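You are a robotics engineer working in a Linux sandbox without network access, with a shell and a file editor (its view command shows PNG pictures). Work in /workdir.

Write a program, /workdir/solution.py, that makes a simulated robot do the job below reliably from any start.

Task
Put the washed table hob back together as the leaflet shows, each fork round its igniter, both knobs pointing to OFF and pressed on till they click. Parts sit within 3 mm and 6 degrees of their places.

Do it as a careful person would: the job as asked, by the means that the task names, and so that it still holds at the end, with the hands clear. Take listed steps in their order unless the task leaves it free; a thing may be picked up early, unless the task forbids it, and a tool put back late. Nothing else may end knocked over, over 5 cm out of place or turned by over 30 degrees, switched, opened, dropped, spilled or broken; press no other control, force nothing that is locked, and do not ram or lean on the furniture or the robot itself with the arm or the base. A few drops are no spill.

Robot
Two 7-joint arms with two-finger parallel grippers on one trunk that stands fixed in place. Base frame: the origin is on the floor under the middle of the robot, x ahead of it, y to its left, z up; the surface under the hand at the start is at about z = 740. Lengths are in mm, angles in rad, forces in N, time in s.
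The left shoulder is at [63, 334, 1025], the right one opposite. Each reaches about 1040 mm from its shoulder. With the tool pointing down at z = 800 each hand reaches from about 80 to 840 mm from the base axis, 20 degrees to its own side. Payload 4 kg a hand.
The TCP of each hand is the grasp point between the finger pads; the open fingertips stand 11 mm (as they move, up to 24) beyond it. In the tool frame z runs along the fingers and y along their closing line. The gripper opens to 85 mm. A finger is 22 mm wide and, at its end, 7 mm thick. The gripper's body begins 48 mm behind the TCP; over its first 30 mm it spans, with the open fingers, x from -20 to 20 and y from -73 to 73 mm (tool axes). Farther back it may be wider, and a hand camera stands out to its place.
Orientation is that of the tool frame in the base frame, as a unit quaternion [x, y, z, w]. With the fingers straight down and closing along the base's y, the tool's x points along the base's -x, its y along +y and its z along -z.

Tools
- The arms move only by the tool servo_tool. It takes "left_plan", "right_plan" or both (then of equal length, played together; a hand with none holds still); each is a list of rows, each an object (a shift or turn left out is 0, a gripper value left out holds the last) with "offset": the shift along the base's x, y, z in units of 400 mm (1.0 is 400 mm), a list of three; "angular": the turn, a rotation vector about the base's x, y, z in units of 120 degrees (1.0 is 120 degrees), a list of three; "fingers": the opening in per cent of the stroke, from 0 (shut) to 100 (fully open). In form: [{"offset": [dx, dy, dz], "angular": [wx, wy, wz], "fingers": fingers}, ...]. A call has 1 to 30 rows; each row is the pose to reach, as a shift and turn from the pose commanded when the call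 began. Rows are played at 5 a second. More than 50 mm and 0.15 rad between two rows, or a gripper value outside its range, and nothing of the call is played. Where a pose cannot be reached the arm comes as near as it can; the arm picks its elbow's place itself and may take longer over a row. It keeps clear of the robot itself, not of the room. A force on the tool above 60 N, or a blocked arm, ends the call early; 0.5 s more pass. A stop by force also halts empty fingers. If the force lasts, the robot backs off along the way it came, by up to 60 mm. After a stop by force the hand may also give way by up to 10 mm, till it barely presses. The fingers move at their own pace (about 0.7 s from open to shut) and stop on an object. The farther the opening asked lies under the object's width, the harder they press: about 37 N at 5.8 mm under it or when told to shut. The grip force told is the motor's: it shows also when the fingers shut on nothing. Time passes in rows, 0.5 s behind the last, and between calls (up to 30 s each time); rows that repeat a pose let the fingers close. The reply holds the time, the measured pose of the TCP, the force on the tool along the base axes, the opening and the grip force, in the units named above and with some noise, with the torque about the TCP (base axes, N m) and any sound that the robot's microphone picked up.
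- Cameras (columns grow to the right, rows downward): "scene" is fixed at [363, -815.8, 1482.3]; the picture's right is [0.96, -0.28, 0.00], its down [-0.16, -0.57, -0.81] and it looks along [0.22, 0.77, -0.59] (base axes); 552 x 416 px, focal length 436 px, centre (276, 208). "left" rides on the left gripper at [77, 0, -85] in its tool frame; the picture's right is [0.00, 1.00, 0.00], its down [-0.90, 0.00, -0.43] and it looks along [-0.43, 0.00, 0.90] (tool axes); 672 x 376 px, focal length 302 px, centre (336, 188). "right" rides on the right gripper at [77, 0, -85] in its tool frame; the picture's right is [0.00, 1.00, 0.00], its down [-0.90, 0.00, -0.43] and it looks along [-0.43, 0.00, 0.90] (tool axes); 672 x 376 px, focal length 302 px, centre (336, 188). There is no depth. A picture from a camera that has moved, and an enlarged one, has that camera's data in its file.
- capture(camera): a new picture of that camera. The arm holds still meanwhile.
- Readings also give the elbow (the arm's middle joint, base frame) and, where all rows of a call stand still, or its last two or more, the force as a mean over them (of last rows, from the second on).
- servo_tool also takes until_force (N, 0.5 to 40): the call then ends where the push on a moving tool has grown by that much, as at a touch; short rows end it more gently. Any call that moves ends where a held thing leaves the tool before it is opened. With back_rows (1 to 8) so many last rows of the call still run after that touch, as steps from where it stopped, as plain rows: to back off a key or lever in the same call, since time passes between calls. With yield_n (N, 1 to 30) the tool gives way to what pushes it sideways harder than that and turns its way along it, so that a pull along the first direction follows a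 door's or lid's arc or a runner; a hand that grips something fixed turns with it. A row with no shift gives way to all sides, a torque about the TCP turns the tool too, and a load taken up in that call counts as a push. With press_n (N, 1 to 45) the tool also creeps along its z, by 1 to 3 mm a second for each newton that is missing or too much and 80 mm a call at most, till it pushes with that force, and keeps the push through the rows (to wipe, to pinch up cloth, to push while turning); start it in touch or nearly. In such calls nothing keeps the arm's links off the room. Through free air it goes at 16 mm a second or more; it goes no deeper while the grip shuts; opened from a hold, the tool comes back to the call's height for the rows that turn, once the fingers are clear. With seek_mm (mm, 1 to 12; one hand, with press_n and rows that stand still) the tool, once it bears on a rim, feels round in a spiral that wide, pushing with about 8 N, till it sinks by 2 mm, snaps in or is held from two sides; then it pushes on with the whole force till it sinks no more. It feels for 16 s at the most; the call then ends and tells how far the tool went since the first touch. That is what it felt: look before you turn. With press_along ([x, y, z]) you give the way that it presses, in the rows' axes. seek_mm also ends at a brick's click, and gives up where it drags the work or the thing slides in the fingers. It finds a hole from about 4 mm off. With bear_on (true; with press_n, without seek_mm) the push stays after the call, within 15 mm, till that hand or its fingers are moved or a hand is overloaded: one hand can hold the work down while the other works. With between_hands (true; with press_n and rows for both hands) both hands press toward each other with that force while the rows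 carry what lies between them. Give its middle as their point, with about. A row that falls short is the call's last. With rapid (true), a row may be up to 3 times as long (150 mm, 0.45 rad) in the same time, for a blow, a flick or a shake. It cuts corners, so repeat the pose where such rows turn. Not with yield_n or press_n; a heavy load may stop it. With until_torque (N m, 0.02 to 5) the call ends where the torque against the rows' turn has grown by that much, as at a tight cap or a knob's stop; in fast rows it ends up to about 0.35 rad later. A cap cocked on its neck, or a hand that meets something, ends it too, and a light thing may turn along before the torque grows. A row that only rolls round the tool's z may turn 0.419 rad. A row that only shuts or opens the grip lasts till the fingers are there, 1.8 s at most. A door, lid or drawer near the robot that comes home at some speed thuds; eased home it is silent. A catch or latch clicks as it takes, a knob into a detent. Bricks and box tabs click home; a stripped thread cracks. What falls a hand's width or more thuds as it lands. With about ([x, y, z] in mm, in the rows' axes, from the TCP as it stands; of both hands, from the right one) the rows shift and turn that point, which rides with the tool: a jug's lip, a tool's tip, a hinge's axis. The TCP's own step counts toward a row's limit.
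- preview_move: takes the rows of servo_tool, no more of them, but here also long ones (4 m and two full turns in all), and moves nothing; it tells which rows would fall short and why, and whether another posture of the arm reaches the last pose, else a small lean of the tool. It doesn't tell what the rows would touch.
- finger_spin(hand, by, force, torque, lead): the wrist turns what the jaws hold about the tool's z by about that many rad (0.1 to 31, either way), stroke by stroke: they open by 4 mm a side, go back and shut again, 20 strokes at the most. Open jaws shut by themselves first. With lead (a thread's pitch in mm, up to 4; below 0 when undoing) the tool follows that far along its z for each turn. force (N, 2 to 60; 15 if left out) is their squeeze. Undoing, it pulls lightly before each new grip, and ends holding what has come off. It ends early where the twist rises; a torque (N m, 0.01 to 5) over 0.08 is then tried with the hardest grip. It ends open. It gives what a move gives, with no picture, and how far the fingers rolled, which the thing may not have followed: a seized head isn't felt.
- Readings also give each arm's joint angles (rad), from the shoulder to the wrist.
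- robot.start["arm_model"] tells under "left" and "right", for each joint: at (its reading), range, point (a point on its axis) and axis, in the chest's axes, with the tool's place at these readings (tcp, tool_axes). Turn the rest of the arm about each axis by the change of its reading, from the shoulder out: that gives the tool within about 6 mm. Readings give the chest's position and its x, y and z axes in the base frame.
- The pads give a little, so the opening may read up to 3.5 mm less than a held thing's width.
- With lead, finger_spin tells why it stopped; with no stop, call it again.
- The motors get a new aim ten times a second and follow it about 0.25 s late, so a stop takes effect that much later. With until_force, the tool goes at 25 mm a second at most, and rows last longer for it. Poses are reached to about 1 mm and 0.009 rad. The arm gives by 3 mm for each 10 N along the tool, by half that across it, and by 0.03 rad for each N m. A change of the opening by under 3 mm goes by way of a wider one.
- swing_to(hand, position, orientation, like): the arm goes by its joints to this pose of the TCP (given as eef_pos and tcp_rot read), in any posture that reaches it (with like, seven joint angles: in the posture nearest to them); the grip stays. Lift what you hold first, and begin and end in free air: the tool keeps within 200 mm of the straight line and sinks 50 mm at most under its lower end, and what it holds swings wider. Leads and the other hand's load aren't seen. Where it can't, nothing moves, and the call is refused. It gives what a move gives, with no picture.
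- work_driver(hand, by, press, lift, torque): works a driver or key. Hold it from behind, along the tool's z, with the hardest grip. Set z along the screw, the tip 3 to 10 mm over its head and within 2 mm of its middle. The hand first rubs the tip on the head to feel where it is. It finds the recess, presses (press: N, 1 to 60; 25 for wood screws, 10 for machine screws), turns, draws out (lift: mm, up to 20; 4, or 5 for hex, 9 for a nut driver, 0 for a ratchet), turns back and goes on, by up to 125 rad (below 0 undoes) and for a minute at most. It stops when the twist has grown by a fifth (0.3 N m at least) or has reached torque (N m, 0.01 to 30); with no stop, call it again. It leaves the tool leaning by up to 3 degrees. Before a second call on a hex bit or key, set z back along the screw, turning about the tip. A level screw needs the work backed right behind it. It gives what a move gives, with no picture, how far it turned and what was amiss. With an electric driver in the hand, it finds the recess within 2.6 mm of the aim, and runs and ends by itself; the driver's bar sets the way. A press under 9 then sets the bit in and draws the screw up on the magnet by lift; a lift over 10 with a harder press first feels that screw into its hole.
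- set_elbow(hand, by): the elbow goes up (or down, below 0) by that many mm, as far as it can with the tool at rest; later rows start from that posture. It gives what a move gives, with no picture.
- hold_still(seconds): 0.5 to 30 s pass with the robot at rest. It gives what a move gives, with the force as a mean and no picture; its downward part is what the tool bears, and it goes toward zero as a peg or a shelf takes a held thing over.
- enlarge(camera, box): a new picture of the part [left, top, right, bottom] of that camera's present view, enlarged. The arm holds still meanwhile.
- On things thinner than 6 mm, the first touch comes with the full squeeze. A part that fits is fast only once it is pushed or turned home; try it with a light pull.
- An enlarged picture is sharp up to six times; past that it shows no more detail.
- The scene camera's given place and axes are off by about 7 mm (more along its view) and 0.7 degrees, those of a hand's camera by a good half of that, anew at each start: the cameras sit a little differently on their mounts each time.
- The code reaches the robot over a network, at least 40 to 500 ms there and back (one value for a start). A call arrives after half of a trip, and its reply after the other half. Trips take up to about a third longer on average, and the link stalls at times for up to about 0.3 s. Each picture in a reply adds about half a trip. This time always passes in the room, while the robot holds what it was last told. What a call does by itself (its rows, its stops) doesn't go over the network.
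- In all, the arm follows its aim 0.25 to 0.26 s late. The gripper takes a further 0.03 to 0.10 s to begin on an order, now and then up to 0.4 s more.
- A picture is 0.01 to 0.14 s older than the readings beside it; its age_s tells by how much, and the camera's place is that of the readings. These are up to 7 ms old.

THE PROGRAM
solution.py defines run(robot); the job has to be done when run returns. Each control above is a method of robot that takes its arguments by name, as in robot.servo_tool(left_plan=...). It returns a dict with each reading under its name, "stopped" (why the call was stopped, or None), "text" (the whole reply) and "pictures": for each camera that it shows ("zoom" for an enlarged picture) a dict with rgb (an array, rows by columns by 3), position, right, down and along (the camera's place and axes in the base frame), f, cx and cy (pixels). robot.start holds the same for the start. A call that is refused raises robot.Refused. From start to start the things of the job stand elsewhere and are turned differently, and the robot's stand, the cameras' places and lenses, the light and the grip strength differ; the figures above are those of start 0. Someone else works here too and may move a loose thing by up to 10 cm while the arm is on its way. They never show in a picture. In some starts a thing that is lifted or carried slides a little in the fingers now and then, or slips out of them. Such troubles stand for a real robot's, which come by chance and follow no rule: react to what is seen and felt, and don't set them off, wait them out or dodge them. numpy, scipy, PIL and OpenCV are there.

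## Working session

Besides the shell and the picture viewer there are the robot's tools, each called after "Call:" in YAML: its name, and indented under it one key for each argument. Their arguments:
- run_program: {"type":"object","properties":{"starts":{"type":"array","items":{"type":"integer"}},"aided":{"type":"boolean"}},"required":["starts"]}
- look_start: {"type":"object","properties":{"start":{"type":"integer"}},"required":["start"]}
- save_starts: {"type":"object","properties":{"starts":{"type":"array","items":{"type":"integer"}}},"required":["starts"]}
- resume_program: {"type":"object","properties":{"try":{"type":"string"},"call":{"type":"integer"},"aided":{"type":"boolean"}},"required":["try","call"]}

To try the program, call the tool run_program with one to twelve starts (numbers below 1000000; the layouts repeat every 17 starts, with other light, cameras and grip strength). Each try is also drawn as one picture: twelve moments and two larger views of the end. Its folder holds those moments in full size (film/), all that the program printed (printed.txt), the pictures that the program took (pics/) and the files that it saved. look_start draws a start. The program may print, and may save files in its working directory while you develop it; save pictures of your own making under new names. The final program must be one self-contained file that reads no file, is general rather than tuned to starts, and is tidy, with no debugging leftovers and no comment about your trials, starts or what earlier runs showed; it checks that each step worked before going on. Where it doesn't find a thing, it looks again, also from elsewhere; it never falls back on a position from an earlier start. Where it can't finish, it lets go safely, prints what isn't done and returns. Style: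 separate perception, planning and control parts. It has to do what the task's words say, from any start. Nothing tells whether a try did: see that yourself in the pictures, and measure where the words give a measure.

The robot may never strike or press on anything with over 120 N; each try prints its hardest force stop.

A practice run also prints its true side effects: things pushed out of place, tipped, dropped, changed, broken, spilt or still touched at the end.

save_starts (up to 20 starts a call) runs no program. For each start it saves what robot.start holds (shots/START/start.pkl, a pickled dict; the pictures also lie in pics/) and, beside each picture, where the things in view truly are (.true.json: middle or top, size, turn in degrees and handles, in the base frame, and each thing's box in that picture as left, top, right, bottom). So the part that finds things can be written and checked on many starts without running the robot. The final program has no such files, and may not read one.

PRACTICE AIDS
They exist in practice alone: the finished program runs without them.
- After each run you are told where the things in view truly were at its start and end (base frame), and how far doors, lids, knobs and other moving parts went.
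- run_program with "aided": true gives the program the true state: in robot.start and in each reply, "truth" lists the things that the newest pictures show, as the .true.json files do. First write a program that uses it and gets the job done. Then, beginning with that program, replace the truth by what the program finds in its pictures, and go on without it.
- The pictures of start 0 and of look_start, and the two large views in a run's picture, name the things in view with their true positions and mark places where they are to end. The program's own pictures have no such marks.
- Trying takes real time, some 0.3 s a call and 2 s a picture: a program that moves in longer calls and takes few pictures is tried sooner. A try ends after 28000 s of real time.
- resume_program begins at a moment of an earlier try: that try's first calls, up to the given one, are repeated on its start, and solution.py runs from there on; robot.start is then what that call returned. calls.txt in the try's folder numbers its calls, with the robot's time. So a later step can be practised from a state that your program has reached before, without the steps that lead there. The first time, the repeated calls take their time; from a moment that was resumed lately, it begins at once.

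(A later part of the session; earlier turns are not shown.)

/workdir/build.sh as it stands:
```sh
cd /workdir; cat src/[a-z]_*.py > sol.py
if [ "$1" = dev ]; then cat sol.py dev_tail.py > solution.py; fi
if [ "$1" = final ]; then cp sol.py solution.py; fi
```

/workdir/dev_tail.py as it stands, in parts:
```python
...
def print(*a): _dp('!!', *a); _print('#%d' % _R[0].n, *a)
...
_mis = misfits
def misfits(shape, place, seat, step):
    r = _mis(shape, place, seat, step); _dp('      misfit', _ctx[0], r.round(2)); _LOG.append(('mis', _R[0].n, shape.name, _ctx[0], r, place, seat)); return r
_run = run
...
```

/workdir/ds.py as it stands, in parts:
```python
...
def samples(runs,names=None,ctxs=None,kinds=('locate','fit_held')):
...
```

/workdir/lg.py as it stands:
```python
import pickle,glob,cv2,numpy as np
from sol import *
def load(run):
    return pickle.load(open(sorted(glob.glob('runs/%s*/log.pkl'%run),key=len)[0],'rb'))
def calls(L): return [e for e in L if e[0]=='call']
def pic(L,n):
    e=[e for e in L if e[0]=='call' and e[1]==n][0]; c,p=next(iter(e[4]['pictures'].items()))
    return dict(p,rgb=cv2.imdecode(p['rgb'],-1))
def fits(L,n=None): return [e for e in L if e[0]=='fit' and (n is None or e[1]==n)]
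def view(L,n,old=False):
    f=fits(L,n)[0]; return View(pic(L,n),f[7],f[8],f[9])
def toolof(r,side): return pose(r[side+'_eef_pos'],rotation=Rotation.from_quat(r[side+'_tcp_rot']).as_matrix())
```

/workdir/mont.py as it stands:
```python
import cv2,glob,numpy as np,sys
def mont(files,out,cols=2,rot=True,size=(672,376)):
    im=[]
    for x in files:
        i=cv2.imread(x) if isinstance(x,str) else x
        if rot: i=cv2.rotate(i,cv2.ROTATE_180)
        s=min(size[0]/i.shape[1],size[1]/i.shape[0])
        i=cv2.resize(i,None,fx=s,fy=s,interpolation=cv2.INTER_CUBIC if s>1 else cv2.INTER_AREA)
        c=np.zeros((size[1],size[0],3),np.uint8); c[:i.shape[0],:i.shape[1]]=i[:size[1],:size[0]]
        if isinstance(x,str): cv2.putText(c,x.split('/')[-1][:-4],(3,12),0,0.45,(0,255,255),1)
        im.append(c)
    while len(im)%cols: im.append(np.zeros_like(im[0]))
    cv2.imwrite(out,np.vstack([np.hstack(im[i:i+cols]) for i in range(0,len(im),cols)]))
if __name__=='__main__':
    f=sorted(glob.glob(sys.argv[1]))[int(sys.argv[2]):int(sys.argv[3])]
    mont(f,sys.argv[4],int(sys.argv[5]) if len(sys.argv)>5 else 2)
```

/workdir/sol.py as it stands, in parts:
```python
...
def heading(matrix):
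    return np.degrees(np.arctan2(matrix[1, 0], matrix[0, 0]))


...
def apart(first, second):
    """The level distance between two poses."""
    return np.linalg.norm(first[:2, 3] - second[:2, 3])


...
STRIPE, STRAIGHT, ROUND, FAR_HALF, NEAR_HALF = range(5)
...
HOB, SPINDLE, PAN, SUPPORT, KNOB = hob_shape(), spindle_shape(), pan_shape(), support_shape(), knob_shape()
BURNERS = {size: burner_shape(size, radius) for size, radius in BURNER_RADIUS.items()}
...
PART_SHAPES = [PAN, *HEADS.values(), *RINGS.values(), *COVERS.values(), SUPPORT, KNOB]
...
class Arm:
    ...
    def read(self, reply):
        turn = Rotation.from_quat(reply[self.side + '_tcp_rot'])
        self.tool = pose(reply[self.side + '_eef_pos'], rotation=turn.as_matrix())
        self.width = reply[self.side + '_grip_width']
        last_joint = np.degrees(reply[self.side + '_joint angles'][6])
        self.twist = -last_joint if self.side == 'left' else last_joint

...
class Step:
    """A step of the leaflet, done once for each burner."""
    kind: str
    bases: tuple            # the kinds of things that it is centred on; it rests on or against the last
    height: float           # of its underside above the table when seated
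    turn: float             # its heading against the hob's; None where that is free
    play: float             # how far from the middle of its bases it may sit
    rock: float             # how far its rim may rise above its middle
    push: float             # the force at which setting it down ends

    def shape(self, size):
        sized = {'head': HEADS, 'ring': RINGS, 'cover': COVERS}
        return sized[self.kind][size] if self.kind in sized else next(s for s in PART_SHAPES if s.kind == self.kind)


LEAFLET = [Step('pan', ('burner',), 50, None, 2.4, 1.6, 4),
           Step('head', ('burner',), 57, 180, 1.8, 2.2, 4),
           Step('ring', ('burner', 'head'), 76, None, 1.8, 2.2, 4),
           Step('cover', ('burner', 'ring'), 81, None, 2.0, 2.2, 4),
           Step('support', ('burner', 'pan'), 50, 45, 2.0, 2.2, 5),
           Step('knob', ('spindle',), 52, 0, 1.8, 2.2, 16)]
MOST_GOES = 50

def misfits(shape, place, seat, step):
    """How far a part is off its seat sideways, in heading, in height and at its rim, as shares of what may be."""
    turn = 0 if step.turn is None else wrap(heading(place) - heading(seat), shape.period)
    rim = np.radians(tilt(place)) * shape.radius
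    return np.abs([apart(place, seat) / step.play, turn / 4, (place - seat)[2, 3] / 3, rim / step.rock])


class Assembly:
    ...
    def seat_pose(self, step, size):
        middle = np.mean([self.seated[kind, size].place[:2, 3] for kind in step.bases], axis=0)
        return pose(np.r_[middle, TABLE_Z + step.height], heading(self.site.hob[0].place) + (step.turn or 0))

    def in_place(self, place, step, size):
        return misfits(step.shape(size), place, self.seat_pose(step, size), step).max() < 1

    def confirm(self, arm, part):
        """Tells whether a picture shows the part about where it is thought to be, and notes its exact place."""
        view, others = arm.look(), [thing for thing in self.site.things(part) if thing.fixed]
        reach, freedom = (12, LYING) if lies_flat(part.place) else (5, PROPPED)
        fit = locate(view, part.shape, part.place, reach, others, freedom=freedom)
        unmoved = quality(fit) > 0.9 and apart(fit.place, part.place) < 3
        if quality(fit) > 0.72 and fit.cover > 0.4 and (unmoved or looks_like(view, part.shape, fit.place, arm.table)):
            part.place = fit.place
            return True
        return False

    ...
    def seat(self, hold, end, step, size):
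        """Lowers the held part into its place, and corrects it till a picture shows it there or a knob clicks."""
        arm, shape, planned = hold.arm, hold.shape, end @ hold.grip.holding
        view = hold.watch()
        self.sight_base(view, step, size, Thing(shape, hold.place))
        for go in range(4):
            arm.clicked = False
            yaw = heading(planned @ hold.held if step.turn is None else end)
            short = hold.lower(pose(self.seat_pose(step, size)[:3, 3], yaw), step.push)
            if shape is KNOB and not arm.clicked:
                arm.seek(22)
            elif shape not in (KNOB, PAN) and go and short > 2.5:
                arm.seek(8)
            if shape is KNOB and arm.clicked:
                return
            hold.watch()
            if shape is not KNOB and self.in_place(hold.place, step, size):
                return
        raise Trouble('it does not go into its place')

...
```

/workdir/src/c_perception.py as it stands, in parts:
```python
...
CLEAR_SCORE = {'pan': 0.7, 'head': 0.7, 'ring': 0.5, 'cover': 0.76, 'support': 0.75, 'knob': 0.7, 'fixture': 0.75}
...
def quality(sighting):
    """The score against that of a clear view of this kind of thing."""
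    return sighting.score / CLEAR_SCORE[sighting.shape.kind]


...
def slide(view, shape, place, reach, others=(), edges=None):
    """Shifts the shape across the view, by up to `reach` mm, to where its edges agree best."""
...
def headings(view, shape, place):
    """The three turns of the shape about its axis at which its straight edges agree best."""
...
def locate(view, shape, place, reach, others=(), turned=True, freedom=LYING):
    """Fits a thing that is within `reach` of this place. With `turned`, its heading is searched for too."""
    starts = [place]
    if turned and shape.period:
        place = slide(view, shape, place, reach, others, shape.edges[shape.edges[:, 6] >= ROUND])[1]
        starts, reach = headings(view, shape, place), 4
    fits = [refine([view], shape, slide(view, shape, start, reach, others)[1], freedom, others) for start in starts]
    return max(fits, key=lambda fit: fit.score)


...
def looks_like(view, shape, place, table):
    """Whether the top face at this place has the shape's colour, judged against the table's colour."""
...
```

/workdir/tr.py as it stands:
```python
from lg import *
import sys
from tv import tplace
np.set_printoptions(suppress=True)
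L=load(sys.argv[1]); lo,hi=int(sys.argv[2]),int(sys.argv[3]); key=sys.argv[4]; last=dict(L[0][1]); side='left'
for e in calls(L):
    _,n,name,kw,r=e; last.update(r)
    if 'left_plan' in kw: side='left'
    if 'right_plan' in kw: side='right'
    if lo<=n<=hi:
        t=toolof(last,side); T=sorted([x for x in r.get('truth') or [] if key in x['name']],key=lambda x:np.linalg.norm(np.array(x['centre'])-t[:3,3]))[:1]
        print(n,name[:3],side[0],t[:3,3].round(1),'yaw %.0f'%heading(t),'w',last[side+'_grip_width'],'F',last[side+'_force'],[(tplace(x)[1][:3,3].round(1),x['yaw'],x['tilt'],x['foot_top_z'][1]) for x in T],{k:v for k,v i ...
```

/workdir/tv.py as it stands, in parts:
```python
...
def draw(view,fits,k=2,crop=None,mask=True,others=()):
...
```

Call:
run_program:
  starts: [12,14,16,9]
  aided: true

```text
start 12: the program ran to its end; ended at 608 s after 356 calls; force stops 0; side effects: none; picture: runs/023_start12/film.png
truly, at the start (base frame, mm): table hob middle [713.0, 65.0, 780.0], turned -84.0 degrees; drip pan middle [448.0, 525.0, 745.0], turned 17.0 degrees; large burner head middle [393.0, 295.0, 751.0], turned -120.0 degrees; large flame ring middle [374.0, 179.0, 745.0], turned 171.0 degrees; large flame cover middle [403.0, 50.0, 747.0], turned 121.0 degrees; pan support middle [756.0, 420.0, 770.0], turned 10.0 degrees; drip pan middle [467.0, -318.0, 745.0], turned -150.0 degrees; small burner head middle [488.0, -66.0, 751.0], turned 76.0 degrees; small flame ring middle [332.0, -66.0, 745.0], turned -101.0 degrees; small flame cover middle [481.0, 230.0, 747.0], turned 83.0 degrees; pan support middle [723.0, -308.0, 770.0], turned 111.0 degrees; hob knob middle [501.0, 327.0, 754.0], turned -81.0 degrees; hob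 knob middle [406.0, -148.0, 754.0], turned -52.0 degrees
truly, at the end (base frame, mm): table hob middle [713.0, 65.0, 780.0], turned -84.0 degrees; drip pan middle [719.0, 170.0, 795.0], turned -20.0 degrees; large burner head middle [714.0, 168.0, 808.0], turned -84.0 degrees; large flame ring middle [719.0, 168.0, 821.0], turned 168.0 degrees; large flame cover middle [720.0, 168.0, 828.0], turned 173.0 degrees; pan support middle [719.0, 170.0, 820.0], turned 6.0 degrees; drip pan middle [742.0, -34.0, 795.0], turned -158.0 degrees; small burner head middle [733.0, -35.0, 808.0], turned -83.0 degrees; small flame cover middle [741.0, -34.0, 828.0], turned 47.0 degrees; pan support middle [741.0, -36.0, 820.0], turned -173.0 degrees; hob knob middle [607.0, 93.0, 806.0], turned -83.0 degrees; hob knob middle [616.0, 14.0, 806.0], turned -84.0 degrees
#123 small flame ring: stopped in row 9 (right hand): the held thing left the tool; the commanded pose is now the measured one
#125    search small flame ring (375.9 -46.1 740.0 h3.4 t0.0)
#178 small flame cover: stopped in row 8 (right hand): the held thing left the tool; the commanded pose is now the measured one
#183    search small flame cover (587.2 145.1 788.8 h-3.4 t10.6)
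#190    search small flame cover (585.9 144.3 788.5 h0.6 t7.5)
#225 small flame cover: stopped in row 9 (right hand): the held thing left the tool; the commanded pose is now the measured one
#227    search small flame cover (551.6 47.6 740.0 h0.0 t0.0)
#308 hob knob: the fingers are 0.0 mm apart instead of 11.9
#311    search hob knob (422.5 -196.7 740.0 h13.5 t0.0)
#356 The hob is put together.
#356 robot 608s real 729s

start 14: the program ran to its end; ended at 504 s after 289 calls; force stops 0; side effects: none; picture: runs/023_start14/film.png
truly, at the start (base frame, mm): table hob middle [658.0, 77.0, 780.0], turned 93.0 degrees; drip pan middle [454.0, 437.0, 745.0], turned 98.0 degrees; large burner head middle [430.0, 289.0, 751.0], turned -75.0 degrees; large flame ring middle [406.0, -120.0, 745.0], turned 176.0 degrees; large flame cover middle [376.0, 42.0, 747.0], turned -147.0 degrees; pan support middle [742.0, 406.0, 770.0], turned 5.0 degrees; drip pan middle [385.0, -354.0, 745.0], turned 22.0 degrees; small burner head middle [545.0, -273.0, 751.0], turned -88.0 degrees; small flame ring middle [433.0, 144.0, 745.0], turned -4.0 degrees; small flame cover middle [311.0, -116.0, 747.0], turned -11.0 degrees; pan support middle [715.0, -297.0, 770.0], turned 112.0 degrees; hob knob middle [291.0, 163.0, 754.0], turned -91.0 degrees; hob knob middle [459.0, -38.0, 754.0], turned 125.0 degrees
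truly, at the end (base frame, mm): table hob middle [658.0, 77.0, 780.0], turned 93.0 degrees; drip pan middle [635.0, 178.0, 795.0], turned 40.0 degrees; large burner head middle [652.0, -26.0, 808.0], turned 93.0 degrees; large flame ring middle [646.0, -26.0, 821.0], turned -177.0 degrees; large flame cover middle [647.0, -26.0, 828.0], turned -129.0 degrees; pan support middle [635.0, 177.0, 820.0], turned -87.0 degrees; drip pan middle [645.0, -26.0, 795.0], turned 22.0 degrees; small burner head middle [644.0, 179.0, 808.0], turned 93.0 degrees; small flame cover middle [636.0, 177.0, 828.0], turned 40.0 degrees; pan support middle [646.0, -26.0, 820.0], turned 93.0 degrees; hob knob middle [762.0, 43.0, 806.0], turned 93.0 degrees; hob knob middle [758.0, 123.0, 806.0], turned 93.0 degrees
#35    search pan support (742.8 405.2 740.0 h-40.4 t0.0)
#160 pan support: the fingers are 0.0 mm apart instead of 6.6
#162    search pan support (776.9 -256.2 740.0 h-18.7 t0.0)
#174    search small flame cover (637.4 177.2 820.2 h0.6 t3.1)
#174    => inspect small flame cover False
#289 The hob is put together.
#289 robot 504s real 638s

start 16: the program ran to its end; ended at 462 s after 254 calls; force stops 0; side effects: none; picture: runs/023_start16/film.png
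truly, at the start (base frame, mm): table hob middle [687.0, 267.0, 780.0], turned -88.0 degrees; drip pan middle [530.0, 669.0, 745.0], turned -175.0 degrees; large burner head middle [485.0, 472.0, 751.0], turned -107.0 degrees; large flame ring middle [442.0, 126.0, 745.0], turned -85.0 degrees; large flame cover middle [332.0, 175.0, 747.0], turned -177.0 degrees; pan support middle [747.0, 715.0, 770.0], turned 112.0 degrees; drip pan middle [527.0, -232.0, 745.0], turned 2.0 degrees; small burner head middle [409.0, 24.0, 751.0], turned 13.0 degrees; small flame ring middle [375.0, 311.0, 745.0], turned -32.0 degrees; small flame cover middle [460.0, 244.0, 747.0], turned 115.0 degrees; pan support middle [878.0, -123.0, 770.0], turned 8.0 degrees; hob knob middle [825.0, 531.0, 754.0], turned 49.0 degrees; hob knob middle [657.0, -37.0, 754.0], turned 143.0 degrees
truly, at the end (base frame, mm): table hob middle [687.0, 267.0, 780.0], turned -88.0 degrees; drip pan middle [703.0, 369.0, 795.0], turned 141.0 degrees; large burner head middle [696.0, 370.0, 808.0], turned -88.0 degrees; large flame ring middle [701.0, 371.0, 821.0], turned -27.0 degrees; large flame cover middle [701.0, 372.0, 828.0], turned 170.0 degrees; pan support middle [703.0, 369.0, 820.0], turned 92.0 degrees; drip pan middle [708.0, 167.0, 795.0], turned -8.0 degrees; small burner head middle [700.0, 166.0, 808.0], turned -88.0 degrees; small flame ring middle [708.0, 167.0, 821.0], turned -58.0 degrees; small flame cover middle [708.0, 166.0, 828.0], turned 88.0 degrees; pan support middle [709.0, 166.0, 820.0], turned 2.0 degrees; hob knob middle [584.0, 303.0, 806.0], turned -88.0 degrees; hob knob middle [587.0, 223.0, 806.0], turned -88.0 degrees
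#36    search drip pan (530.4 668.2 740.0 h0.0 t0.0)
#87    search small burner head (406.9 32.5 740.0 h-76.9 t0.0)
#254 The hob is put together.
#254 robot 462s real 554s

start 9: the program ran to its end; ended at 495 s after 292 calls; force stops 0; side effects: none; picture: runs/023_start9/film.png
truly, at the start (base frame, mm): table hob middle [713.0, 133.0, 780.0], turned -89.0 degrees; drip pan middle [509.0, 616.0, 745.0], turned 52.0 degrees; large burner head middle [595.0, 410.0, 751.0], turned -179.0 degrees; large flame ring middle [494.0, 276.0, 745.0], turned 80.0 degrees; large flame cover middle [385.0, 381.0, 747.0], turned -68.0 degrees; pan support middle [805.0, 561.0, 770.0], turned -110.0 degrees; drip pan middle [560.0, -248.0, 745.0], turned -172.0 degrees; small burner head middle [417.0, -113.0, 751.0], turned -69.0 degrees; small flame ring middle [417.0, 187.0, 745.0], turned -7.0 degrees; small flame cover middle [453.0, 90.0, 747.0], turned -105.0 degrees; pan support middle [821.0, -192.0, 770.0], turned -178.0 degrees; hob knob middle [537.0, 141.0, 754.0], turned -168.0 degrees; hob knob middle [532.0, 34.0, 754.0], turned -74.0 degrees
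truly, at the end (base frame, mm): table hob middle [713.0, 133.0, 780.0], turned -89.0 degrees; drip pan middle [729.0, 236.0, 795.0], turned 5.0 degrees; large burner head middle [722.0, 236.0, 808.0], turned -88.0 degrees; large flame ring middle [728.0, 235.0, 821.0], turned 91.0 degrees; large flame cover middle [727.0, 235.0, 828.0], turned -35.0 degrees; pan support middle [728.0, 235.0, 820.0], turned -178.0 degrees; drip pan middle [734.0, 32.0, 795.0], turned 175.0 degrees; small burner head middle [725.0, 32.0, 808.0], turned -89.0 degrees; small flame ring middle [733.0, 33.0, 821.0], turned 61.0 degrees; small flame cover middle [732.0, 32.0, 828.0], turned -89.0 degrees; pan support middle [733.0, 33.0, 820.0], turned -88.0 degrees; hob knob middle [610.0, 171.0, 806.0], turned -89.0 degrees; hob knob middle [612.0, 91.0, 806.0], turned -89.0 degrees
#36    search drip pan (508.5 616.1 740.0 h-0.0 t0.0)
#59 drip pan: the fingers are 0.0 mm apart instead of 4.2
#61    search drip pan (561.8 -245.6 740.0 h0.0 t0.0)
#103    search large burner head (727.7 236.0 797.6 h-178.4 t0.5)
#211 pan support: the fingers are 0.0 mm apart instead of 6.6
#213    search pan support (818.4 -195.8 740.0 h46.5 t0.0)
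#292 The hob is put together.
#292 robot 495s real 599s
```

```bash
cd /workdir && ls runs/023_start9; grep -n -B6 -A3 '!!' runs/023_start9/dev.txt | cut -c1-190; python3 tr.py 023_start9 54 60 pan | cut -c1-220;  python3 tr.py 023_start9 205 212 support | cut -c1-220
```

```text
calls.txt
dev.txt
film
film.png
log.pkl
pics
printed.txt
solution.py
1-52s calib right [-0.4  0.1 -0.7] [-0.23  0.15 -0.15] (732.0 134.5 740.0 h1.2 t0.0)
2-78s calib left [ 2.6 -2.2  7.4] [-0.18 -0.27  0.  ] (731.1 133.6 740.0 h1.3 t0.0)
3:!!    search drip pan (508.5 616.1 740.0 h-0.0 t0.0)
4-   #38 confirm    locate   drip pan          q0.90 c0.87 d[0.1 0.4 0.0] r[0.0 0.0 0.0] (508.5 616.5 740.0 h0.0 t0.0)
5-88s drip pan left last=True cost 0.1 lean -0 from az24 d514 tw-9 to az-15 d650 tw-14
6-   #42 took w2.8 F[-0.8, 1.1, -0.8]
--
13-   #50 inspect    refine   drip pan          q0.90 c0.87 d[0.0 0.1 -0.1] r[0.0 0.1 -0.0] (729.2 236.7 789.9 h-119.8 t0.1)
14-      misfit inspect [0.23 0.   0.   0.  ]
15-      misfit inspect [0.27 0.   0.03 0.07]
16-   => inspect drip pan True
17-   #53 confirm    locate   drip pan          q1.17 c0.86 d[0.0 -0.2 0.0] r[0.0 0.0 -0.0] (559.9 -247.7 740.0 h-0.0 t0.0)
18-112s drip pan right last=True cost 0.1 lean 0 from az0 d479 tw-15 to az23 d710 tw-37
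19:!! drip pan: the fingers are 0.0 mm apart instead of 4.2
20:!!    search drip pan (561.8 -245.6 740.0 h0.0 t0.0)
21-      misfit  [135.88   0.    16.67   0.  ]
22-   #67 inspect    locate   drip pan          q1.22 c1.00 d[0.3 0.1 0.0] r[0.0 0.0 0.0] (729.5 236.7 790.0 h-119.8 t0.0)
23-   #67 inspect    refine   drip pan          q1.11 c1.00 d[-0.3 -0.1 0.4] r[-0.3 0.1 -0.0] (729.2 236.6 790.4 h-119.8 t0.3)
--
47-   #96 watch      fit_held large burner head q0.78 c0.91 d[0.3 -0.0 -0.3] r[-0.1 0.4 -1.0] (728.4 236.2 797.3 h-178.1 t0.6)
48-      misfit  [0.2  0.15 0.1  0.14]
49-   #99 inspect    locate   large burner head q0.94 c0.95 d[-0.5 0.3 0.0] r[0.0 0.0 -8.4] (727.9 236.2 797.0 h173.5 t0.0)
50-   #99 inspect    refine   large burner head q0.95 c0.95 d[0.5 -0.0 0.5] r[-0.1 -0.8 0.2] (728.4 236.1 797.5 h173.7 t0.8)
51-      misfit inspect [0.45 1.96 0.   0.  ]
52-      misfit inspect [0.19 1.91 0.16 0.18]
53:!!    search large burner head (727.7 236.0 797.6 h-178.4 t0.5)
54-      misfit inspect [0.59 0.07 0.21 0.12]
55-   => inspect large burner head True
56-   #108 inspect    locate   drip pan          q1.09 c0.99 d[-0.8 -0.2 0.0] r[0.0 0.0 -0.0] (728.7 236.6 790.0 h-119.8 t0.0)
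--
146-   #202 inspect    refine   pan support       q1.04 c0.58 d[-0.0 0.0 -0.1] r[0.0 0.1 0.0] (728.5 235.4 789.9 h137.1 t0.1)
147-      misfit inspect [0.5  0.19 0.   0.  ]
148-      misfit inspect [0.5  0.19 0.04 0.06]
149-   => inspect pan support True
150-   #205 confirm    locate   pan support       q0.96 c0.96 d[-0.6 0.4 0.0] r[0.0 0.0 0.2] (821.5 -191.6 740.0 h47.4 t0.0)
151-363s pan support right last=True cost 1.2 lean 10 from az8 d734 tw40 to az27 d716 tw19
152:!! pan support: the fingers are 0.0 mm apart instead of 6.6
153:!!    search pan support (818.4 -195.8 740.0 h46.5 t0.0)
154-      misfit  [1.215e+02 4.000e-02 1.667e+01 0.000e+00]
155-   #220 inspect    locate   drip pan          q1.05 c0.85 d[0.3 -0.3 0.0] r[0.0 0.0 0.0] (729.0 236.4 790.0 h-119.8 t0.0)
156-   #220 inspect    refine   drip pan          q1.06 c0.89 d[-0.3 0.1 1.0] r[-1.0 0.1 -0.0] (728.7 236.5 791.0 h-119.8 t1.0)
--
253-   #291 inspect    locate   hob knob          q1.10 c1.00 d[0.4 -0.4 0.0] r[0.0 0.0 0.4] (612.4 90.8 792.0 h1.9 t0.0)
254-   #291 inspect    refine   hob knob          q1.06 c1.00 d[0.2 0.2 1.7] r[0.4 -0.3 0.0] (612.5 91.0 793.7 h1.9 t0.5)
255-      misfit inspect [0.15 0.14 0.   0.  ]
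256-      misfit inspect [0.24 0.15 0.58 0.07]
257-   => inspect hob knob True
258-491s review done
259:!! The hob is put together.
260:!! robot 495s real 599s
54 ser r [ 538.8 -331.6  779.3] yaw -15 w 12.8 F [0.8, 0.2, 0.5] [(array([ 560., -248.,  740.]), -172.0, 0, 750.0)] {}  
55 ser r [ 539.5 -326.2  766.7] yaw -15 w 12.5 F [-0.3, -0.4, 0.2] [(array([ 560., -248.,  740.]), -172.0, 0, 750.0)] {'until_force': 3.5} R 7 (right hand): the force on the tool changed by as muc 
56 ser r [ 539.6 -326.   767. ] yaw -15 w 5.6 F [-0.6, 0.4, 1.1] [(array([ 560., -248.,  740.]), -173.0, 0, 751.0)] {}  
57 ser r [ 539.  -331.4  789.3] yaw -15 w 0.0 F [0.4, 0.1, 0.6] [(array([ 561., -246.,  740.]), -173.0, 0, 751.0)] {}  
58 ser r [ 538.6 -331.1  790.7] yaw -15 w 7.8 F [-1.0, -0.9, -0.5] [(array([ 561., -246.,  740.]), -173.0, 0, 751.0)] {}  
59 ser r [ 535.9 -339.8  835.5] yaw -15 w 7.8 F [-0.9, 0.2, -0.4] [(array([ 561., -246.,  740.]), -173.0, 0, 751.0)] {}  
60 ser r [ 528.7 -255.4  971.8] yaw 9 w 85.3 F [1.3, 0.6, 0.8] [(array([ 561., -246.,  740.]), -173.0, 0, 751.0)] {}  
205 cap r [ 787.7 -230.5  905.8] yaw 47 w 28.0 F [-0.3, -1.2, 0.0] [(array([ 821., -192.,  740.]), -178.0, 0, 800.0)] {}  
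206 ser r [ 788.  -229.6  830.3] yaw 47 w 28.0 F [0.2, 0.0, -0.4] [(array([ 821., -192.,  740.]), -178.0, 0, 800.0)] {}  
207 ser r [ 788.  -229.3  807.5] yaw 47 w 28.0 F [-0.2, 0.4, 0.2] [(array([ 821., -192.,  740.]), -178.0, 0, 800.0)] {'until_force': 3.5}  
208 ser r [ 787.7 -229.1  807.4] yaw 47 w 6.5 F [0.4, 1.4, -0.5] [(array([ 822., -192.,  740.]), -178.0, 0, 800.0)] {}  
209 ser r [ 787.3 -230.3  833. ] yaw 47 w 0.0 F [0.2, -0.1, -0.3] [(array([ 818., -196.,  740.]), -179.0, 0, 800.0)] {}  
210 ser r [ 787.6 -230.7  833.5] yaw 47 w 19.8 F [0.1, 0.0, -0.6] [(array([ 818., -196.,  740.]), -179.0, 0, 800.0)] {}  
211 ser r [ 787.5 -229.6  891. ] yaw 47 w 19.8 F [-0.1, -0.4, -0.2] [(array([ 818., -196.,  740.]), -179.0, 0, 800.0)] {}  
212 ser r [ 790.  -199.1  971.5] yaw 10 w 85.0 F [0.0, 0.0, 0.3] [(array([ 818., -196.,  740.]), -179.0, 0, 800.0)] {}  
```

```bash
cd /workdir && cat > st.py <<'EOF'
"""statistics over runs: shut widths, inspect margins"""
from lg import *
import sys,collections,re
np.set_printoptions(suppress=True,precision=2,linewidth=200)
M=collections.defaultdict(list); Q=collections.defaultdict(list); W=collections.defaultdict(list)
for run in sys.argv[1:]:
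  for path in sorted(glob.glob('runs/%s*/log.pkl'%run)):
    L=pickle.load(open(path,'rb')); name=path.split('/')[1]; cur=None; pend=[]; lastcalls=[]
    for e in L:
        if e[0]=='call':
            lastcalls=(lastcalls+[e[2]])[-3:]
            for side in ('left','right'):
                p=e[3].get(side+'_plan')
                if p and p[0].get('fingers')==0: W[cur].append(e[4][side+'_grip_width'])
        if e[0]=='fit':
            kind=[s for s in PART_SHAPES+list(BURNERS.values())+[SPINDLE] if s.name==e[3]][0].kind
            if e[11]=='confirm': cur=e[3]
            ctx=e[11]
            if ctx=='inspect' and lastcalls[0]=='capture': ctx='review'
            if e[2]!='refine': Q[kind,ctx].append(e[6]/CLEAR_SCORE[kind]); pend=[]; key=(kind,ctx); nn=e[1]
        if e[0]=='mis' and e[3]=='inspect':
            pend.append(e[4])
            if len(pend)==2:
                off=np.r_[pend[0][:2],pend[1][2:]]; M[key].append(off)
                if off.max()>0.85: print(name,nn,key,off)
for k,v in sorted(W.items()): print(k,np.sort(v).tolist() if 'pan' in k else np.percentile(v,[0,50,100]))
for k,v in sorted(M.items()): v=np.array(v); print(k,len(v),'med',np.median(v,0),'p90',np.percentile(v,90,axis=0),'q',np.percentile(Q[k],[0,10,50]))
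for k,v in sorted(Q.items()):
    if k not in M: print(k,len(v),np.percentile(v,[0,10,50]))
EOF
python3 st.py 023; grep -B3 'search' runs/023_start16/dev.txt | cut -c1-170;  grep -B6 'search small' runs/023_start14/dev.txt | cut -c1-170; grep -B3 'search small flame cover' runs/023_start12/dev.txt | cut -c1-170
```

```text
023_start12 285 ('support', 'inspect') [0.97 0.05 0.09 0.01]
023_start12 317 ('support', 'review') [0.86 0.06 0.08 0.1 ]
023_start14 168 ('cover', 'review') [1.12 0.   0.3  0.27]
023_start9 99 ('head', 'inspect') [0.45 1.96 0.16 0.18]
023_start9 158 ('ring', 'inspect') [0.85 0.   0.53 0.06]
023_start9 216 ('pan', 'inspect') [0.18 0.   0.33 0.87]
drip pan [3.7, 3.7, 4.0, 4.3, 4.4, 4.5, 5.0, 5.2, 5.6]
hob knob [ 0.  12.  12.2]
large burner head [57.1  57.65 58.  ]
large flame cover [59.3 59.4 59.7]
large flame ring [57.1  57.85 58.2 ]
pan support [0.0, 6.5, 6.7, 6.7, 6.7, 6.8, 6.8, 6.8, 6.9, 7.0]
small burner head [45.3 45.5 45.8]
small flame cover [47.3 47.6 48.2]
small flame ring [45.2 46.  46.1]
('cover', 'inspect') 11 med [0.64 0.   0.28 0.19] p90 [0.78 0.   0.6  0.32] q [0.65 0.71 0.91]
('cover', 'review') 15 med [0.55 0.   0.23 0.2 ] p90 [0.78 0.   0.3  0.33] q [0.88 1.   1.11]
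('head', 'inspect') 9 med [0.39 0.16 0.16 0.13] p90 [0.55 0.61 0.32 0.3 ] q [0.81 0.82 1.  ]
('head', 'review') 5 med [0.5  0.07 0.07 0.12] p90 [0.51 0.13 0.25 0.43] q [0.98 0.99 1.01]
('knob', 'inspect') 11 med [0.23 0.04 0.16 0.15] p90 [0.27 0.11 0.78 0.2 ] q [1.02 1.02 1.09]
('knob', 'review') 6 med [0.15 0.12 0.24 0.11] p90 [0.17 0.19 0.5  0.12] q [1.04 1.04 1.09]
('pan', 'inspect') 12 med [0.3  0.   0.11 0.09] p90 [0.61 0.   0.22 0.46] q [0.8  0.91 1.06]
('pan', 'review') 21 med [0.43 0.   0.14 0.28] p90 [0.55 0.   0.2  0.48] q [1.   1.06 1.15]
('ring', 'inspect') 9 med [0.63 0.   0.35 0.09] p90 [0.82 0.   0.54 0.18] q [0.95 0.96 1.03]
('ring', 'review') 3 med [0.59 0.   0.27 0.19] p90 [0.63 0.   0.5  0.28] q [1.05 1.06 1.1 ]
('support', 'inspect') 10 med [0.51 0.08 0.08 0.08] p90 [0.75 0.19 0.18 0.14] q [0.99 0.99 1.05]
('support', 'review') 9 med [0.52 0.06 0.11 0.08] p90 [0.81 0.1  0.38 0.2 ] q [0.95 0.97 1.05]
('cover', 'confirm') 14 [0.66 0.77 0.9 ]
('cover', 'watch') 20 [0.83 0.9  0.94]
('fixture', 'sight_base') 24 [0.62 0.8  0.92]
('head', 'confirm') 9 [0.71 0.74 0.92]
('head', 'sight_base') 8 [0.81 0.83 0.91]
('head', 'watch') 16 [0.64 0.68 0.77]
('knob', 'confirm') 10 [0.92 0.92 1.  ]
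('knob', 'watch') 9 [0.9  0.98 1.03]
('pan', 'confirm') 9 [0.89 0.9  1.17]
('pan', 'sight_base') 8 [0.96 0.97 1.05]
('pan', 'watch') 16 [0.73 0.78 0.92]
('ring', 'confirm') 9 [0.91 0.93 1.05]
('ring', 'sight_base') 9 [0.81 0.87 0.97]
('ring', 'watch') 16 [0.83 0.84 0.96]
('support', 'confirm') 10 [0.93 0.95 0.98]
('support', 'watch') 16 [0.69 0.77 0.88]
56s calib right [3.8 0.3 3.1] [-0.12  0.34 -0.14] (705.5 268.2 740.0 h1.9 t0.0)
81s calib left [ 0.9  0.1 -2.9] [-0.17  0.25  0.3 ] (705.2 267.7 740.0 h2.1 t0.0)
!!    search drip pan (530.4 668.2 740.0 h0.0 t0.0)
--
      misfit inspect [0.38 0.05 0.08 0.37]
   => inspect large burner head True
   #85 confirm    locate   small burner head q0.71 c1.00 d[-0.2 -0.2 0.0] r[0.0 0.0 -0.1] (406.5 32.7 740.0 h-76.9 t0.0)
!!    search small burner head (406.9 32.5 740.0 h-76.9 t0.0)
      misfit inspect [0.29 0.   0.25 0.34]
   => inspect drip pan True
   #170 inspect    locate   small flame cover q1.07 c1.00 d[0.6 -0.1 0.0] r[0.0 0.0 -0.0] (637.0 176.8 821.0 h-9.4 t0.0)
   #170 inspect    refine   small flame cover q1.01 c1.00 d[0.1 0.2 -0.9] r[0.5 -1.3 0.0] (637.1 177.0 820.1 h-9.4 t1.4)
      misfit inspect [1.12 0.   0.   0.  ]
      misfit inspect [1.13 0.   0.3  0.27]
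!!    search small flame cover (637.4 177.2 820.2 h0.6 t3.1)
   #174 took w47.8 F[1.1, 0.4, -1.2]
     call 175 {} stopped: stopped in row 8 (right hand): the held thing left the tool; the commanded pose is now the measured one heard: None
!! small flame cover: stopped in row 8 (right hand): the held thing left the tool; the commanded pose is now the measured one
!!    search small flame cover (587.2 145.1 788.8 h-3.4 t10.6)
      misfit  [118.15   0.    10.72   2.02]
   #186 confirm    locate   small flame cover q0.66 c1.00 d[0.2 0.3 0.0] r[-0.2 0.2 2.8] (587.3 145.4 788.9 h-0.6 t10.4)
!!    search small flame cover (585.9 144.3 788.5 h0.6 t7.5)
--
   #221 took w47.7 F[0.0, -0.9, -1.9]
     call 222 {} stopped: stopped in row 9 (right hand): the held thing left the tool; the commanded pose is now the measured one heard: None
!! small flame cover: stopped in row 9 (right hand): the held thing left the tool; the commanded pose is now the measured one
!!    search small flame cover (551.6 47.6 740.0 h0.0 t0.0)
```

```bash
cd /workdir && cat > t15.py <<'EOF'
from ds import *
from tv import draw
import mont
np.set_printoptions(suppress=True,precision=2)
for d in samples(['023_start9'],['head'],['inspect']):
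    if d['n']!=99: continue
    v,s=d['view'],d['shape']
    for turned in (False,True):
        f=locate(v,s,d['exp'],6,d['others'],turned=turned); print(turned,f.score,heading(f.place),heading(d['true']))
    print([heading(h) for h in headings(v,s,slide(v,s,d['exp'],6,d['others'],s.edges[s.edges[:,6]>=ROUND])[1])])
    mont.mont([draw(v,[(s,f.place)],5,crop=15,mask=False),draw(v,[(s,d['true'])],5,crop=15,mask=False)],'v/a.png',2,True,(640,520))
EOF
python3 t15.py; grep -h -A1 'watch' runs/023*/dev.txt | grep -B1 'misfit  ' | grep -v '^--' | paste - - | awk '{print $4,$5,$6, $(NF-4),$(NF-3),$(NF-2),$(NF-1),$NF}' | sed 's/q[01]\.[0-9]*//; s/misfit//; s/t[0-9.]*)//' | sort | column -c 200
```

```text
False 0.6662951235231721 -177.52633047414366 -178.0
True 0.6560667470689682 173.5002251281984 -178.0
[np.float64(173.92419896374793), np.float64(-162.0758010362521), np.float64(45.924198963747905)]bash: column: command not found
```

View /workdir/v/a.png

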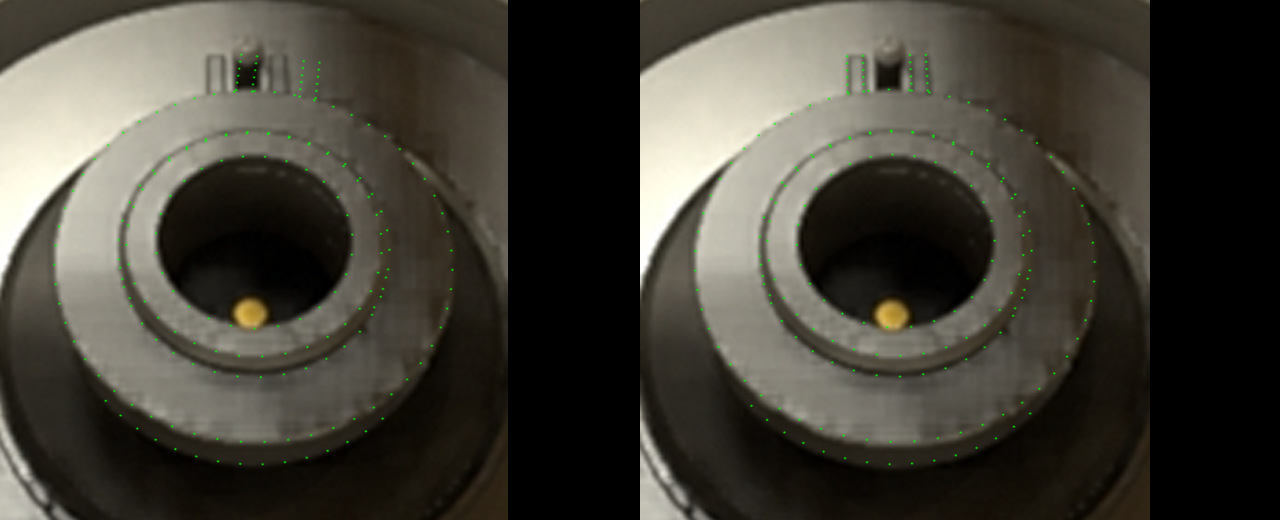

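```bash
cd /workdir && cat >> st.py <<'EOF'
D=collections.defaultdict(list)
for run in sys.argv[1:]:
  for path in sorted(glob.glob('runs/%s*/log.pkl'%run)):
    L=pickle.load(open(path,'rb'))
    for a,e in zip(L,L[1:]):
        if e[0]=='mis' and a[0]=='fit' and a[2]=='fit_held':
            D[e[2].split()[-1]].append(e[4])
            if e[4].max()>0.8: print('down',path.split('/')[1],e[1],e[2],e[4])
for k,v in sorted(D.items()): v=np.array(v); print('down',k,len(v),'med',np.median(v,0),'p90',np.percentile(v,90,axis=0))
EOF
python3 st.py 023 | grep down; grep -h 'lower short' runs/023*/dev.txt | awk '{printf "%s ", $4}'
```

```text
down 023_start12 148 small flame ring [0.96 0.   0.29 0.04]
down 023_start12 282 pan support [0.82 0.04 0.25 0.03]
down 023_start14 208 small flame cover [0.84 0.   0.   0.06]
down 023_start16 49 drip pan [0.83 0.   0.09 0.15]
down cover 9 med [0.6  0.   0.11 0.15] p90 [0.8  0.   0.18 0.18]
down head 8 med [0.33 0.07 0.15 0.08] p90 [0.7  0.11 0.36 0.14]
down pan 8 med [0.29 0.   0.05 0.19] p90 [0.64 0.   0.19 0.42]
down ring 8 med [0.52 0.   0.09 0.08] p90 [0.85 0.   0.19 0.1 ]
down support 8 med [0.58 0.04 0.12 0.18] p90 [0.8  0.1  0.49 0.39]
-0.0 -0.1 0.0 1.1 0.5 0.9 -0.2 -0.6 -0.0 0.4 0.8 3.3 0.3 -0.2 -0.4 0.4 -0.4 0.6 0.6 0.0 -0.6 -0.3 0.1 0.5 0.6 0.0 0.5 -0.4 -0.4 -0.3 0.3 0.5 -0.1 -0.0 -0.7 0.0 -0.2 1.2 0.3 0.9 -0.1 -0.1 0.1 0.9 0.3 0.2 -0.1 0.0 0.4 0.5 -2.4 0.4 
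```

```bash
cd /workdir && cat > ed.py <<'EOF'
def sub(path, old, new):
    path='/workdir/src/'+[f for f in __import__('os').listdir('/workdir/src') if f.startswith(path)][0] if len(path)==1 else path
    s=open(path).read(); assert s.count(old)==1,(path,old,s.count(old)); open(path,'w').write(s.replace(old,new))
EOF
python3 - <<'EOF'
from ed import sub
sub('c',"starts, reach = headings(view, shape, place), 4","starts, reach = [place, *headings(view, shape, place)], 4")
sub('f',"""    play: float             # how far from the middle of its bases it may sit
""","")
sub('f',"""LEAFLET = [Step('pan', ('burner',), 50, None, 2.4, 1.6, 4),
           Step('head', ('burner',), 57, 180, 1.8, 2.2, 4),
           Step('ring', ('burner', 'head'), 76, None, 1.8, 2.2, 4),
           Step('cover', ('burner', 'ring'), 81, None, 2.0, 2.2, 4),
           Step('support', ('burner', 'pan'), 50, 45, 2.0, 2.2, 5),
           Step('knob', ('spindle',), 52, 0, 1.8, 2.2, 16)]
""","""LEAFLET = [Step('pan', ('burner',), 50, None, 1.7, 4),
           Step('head', ('burner',), 57, 180, 2.2, 4),
           Step('ring', ('burner', 'head'), 76, None, 2.2, 4),
           Step('cover', ('burner', 'ring'), 81, None, 2.2, 4),
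           Step('support', ('burner', 'pan'), 50, 45, 2.2, 5),
           Step('knob', ('spindle',), 52, 0, 2.2, 16)]
""")
sub('f',"def misfits(shape, place, seat, step):","def misfits(shape, place, seat, step, play=2.6):")
sub('f',"apart(place, seat) / step.play","apart(place, seat) / play")
sub('f',"""    def in_place(self, place, step, size):
        return misfits(step.shape(size), place, self.seat_pose(step, size), step).max() < 1
""","""    def in_place(self, place, step, size, play=2.6):
        return misfits(step.shape(size), place, self.seat_pose(step, size), step, play).max() < 1
""")
sub('f',"self.in_place(hold.place, step, size):","self.in_place(hold.place, step, size, play=1.9):")
sub('f',"""        unmoved = quality(fit) > 0.9 and apart(fit.place, part.place) < 3
        if quality(fit) > 0.72 and fit.cover > 0.4 and (unmoved or looks_like(view, part.shape, fit.place, arm.table)):
""","""        unmoved = quality(fit) > 0.62 and apart(fit.place, part.place) < 3
        if fit.cover > 0.4 and (unmoved or quality(fit) > 0.72 and looks_like(view, part.shape, fit.place, arm.table)):
""")
sub('dev_tail.py',"""def misfits(shape, place, seat, step):
    r = _mis(shape, place, seat, step)""","""def misfits(shape, place, seat, step, *a):
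    r = _mis(shape, place, seat, step, *a)""")
EOF
sh build.sh dev; python3 -c "import solution"
```

```text
(no output)
```

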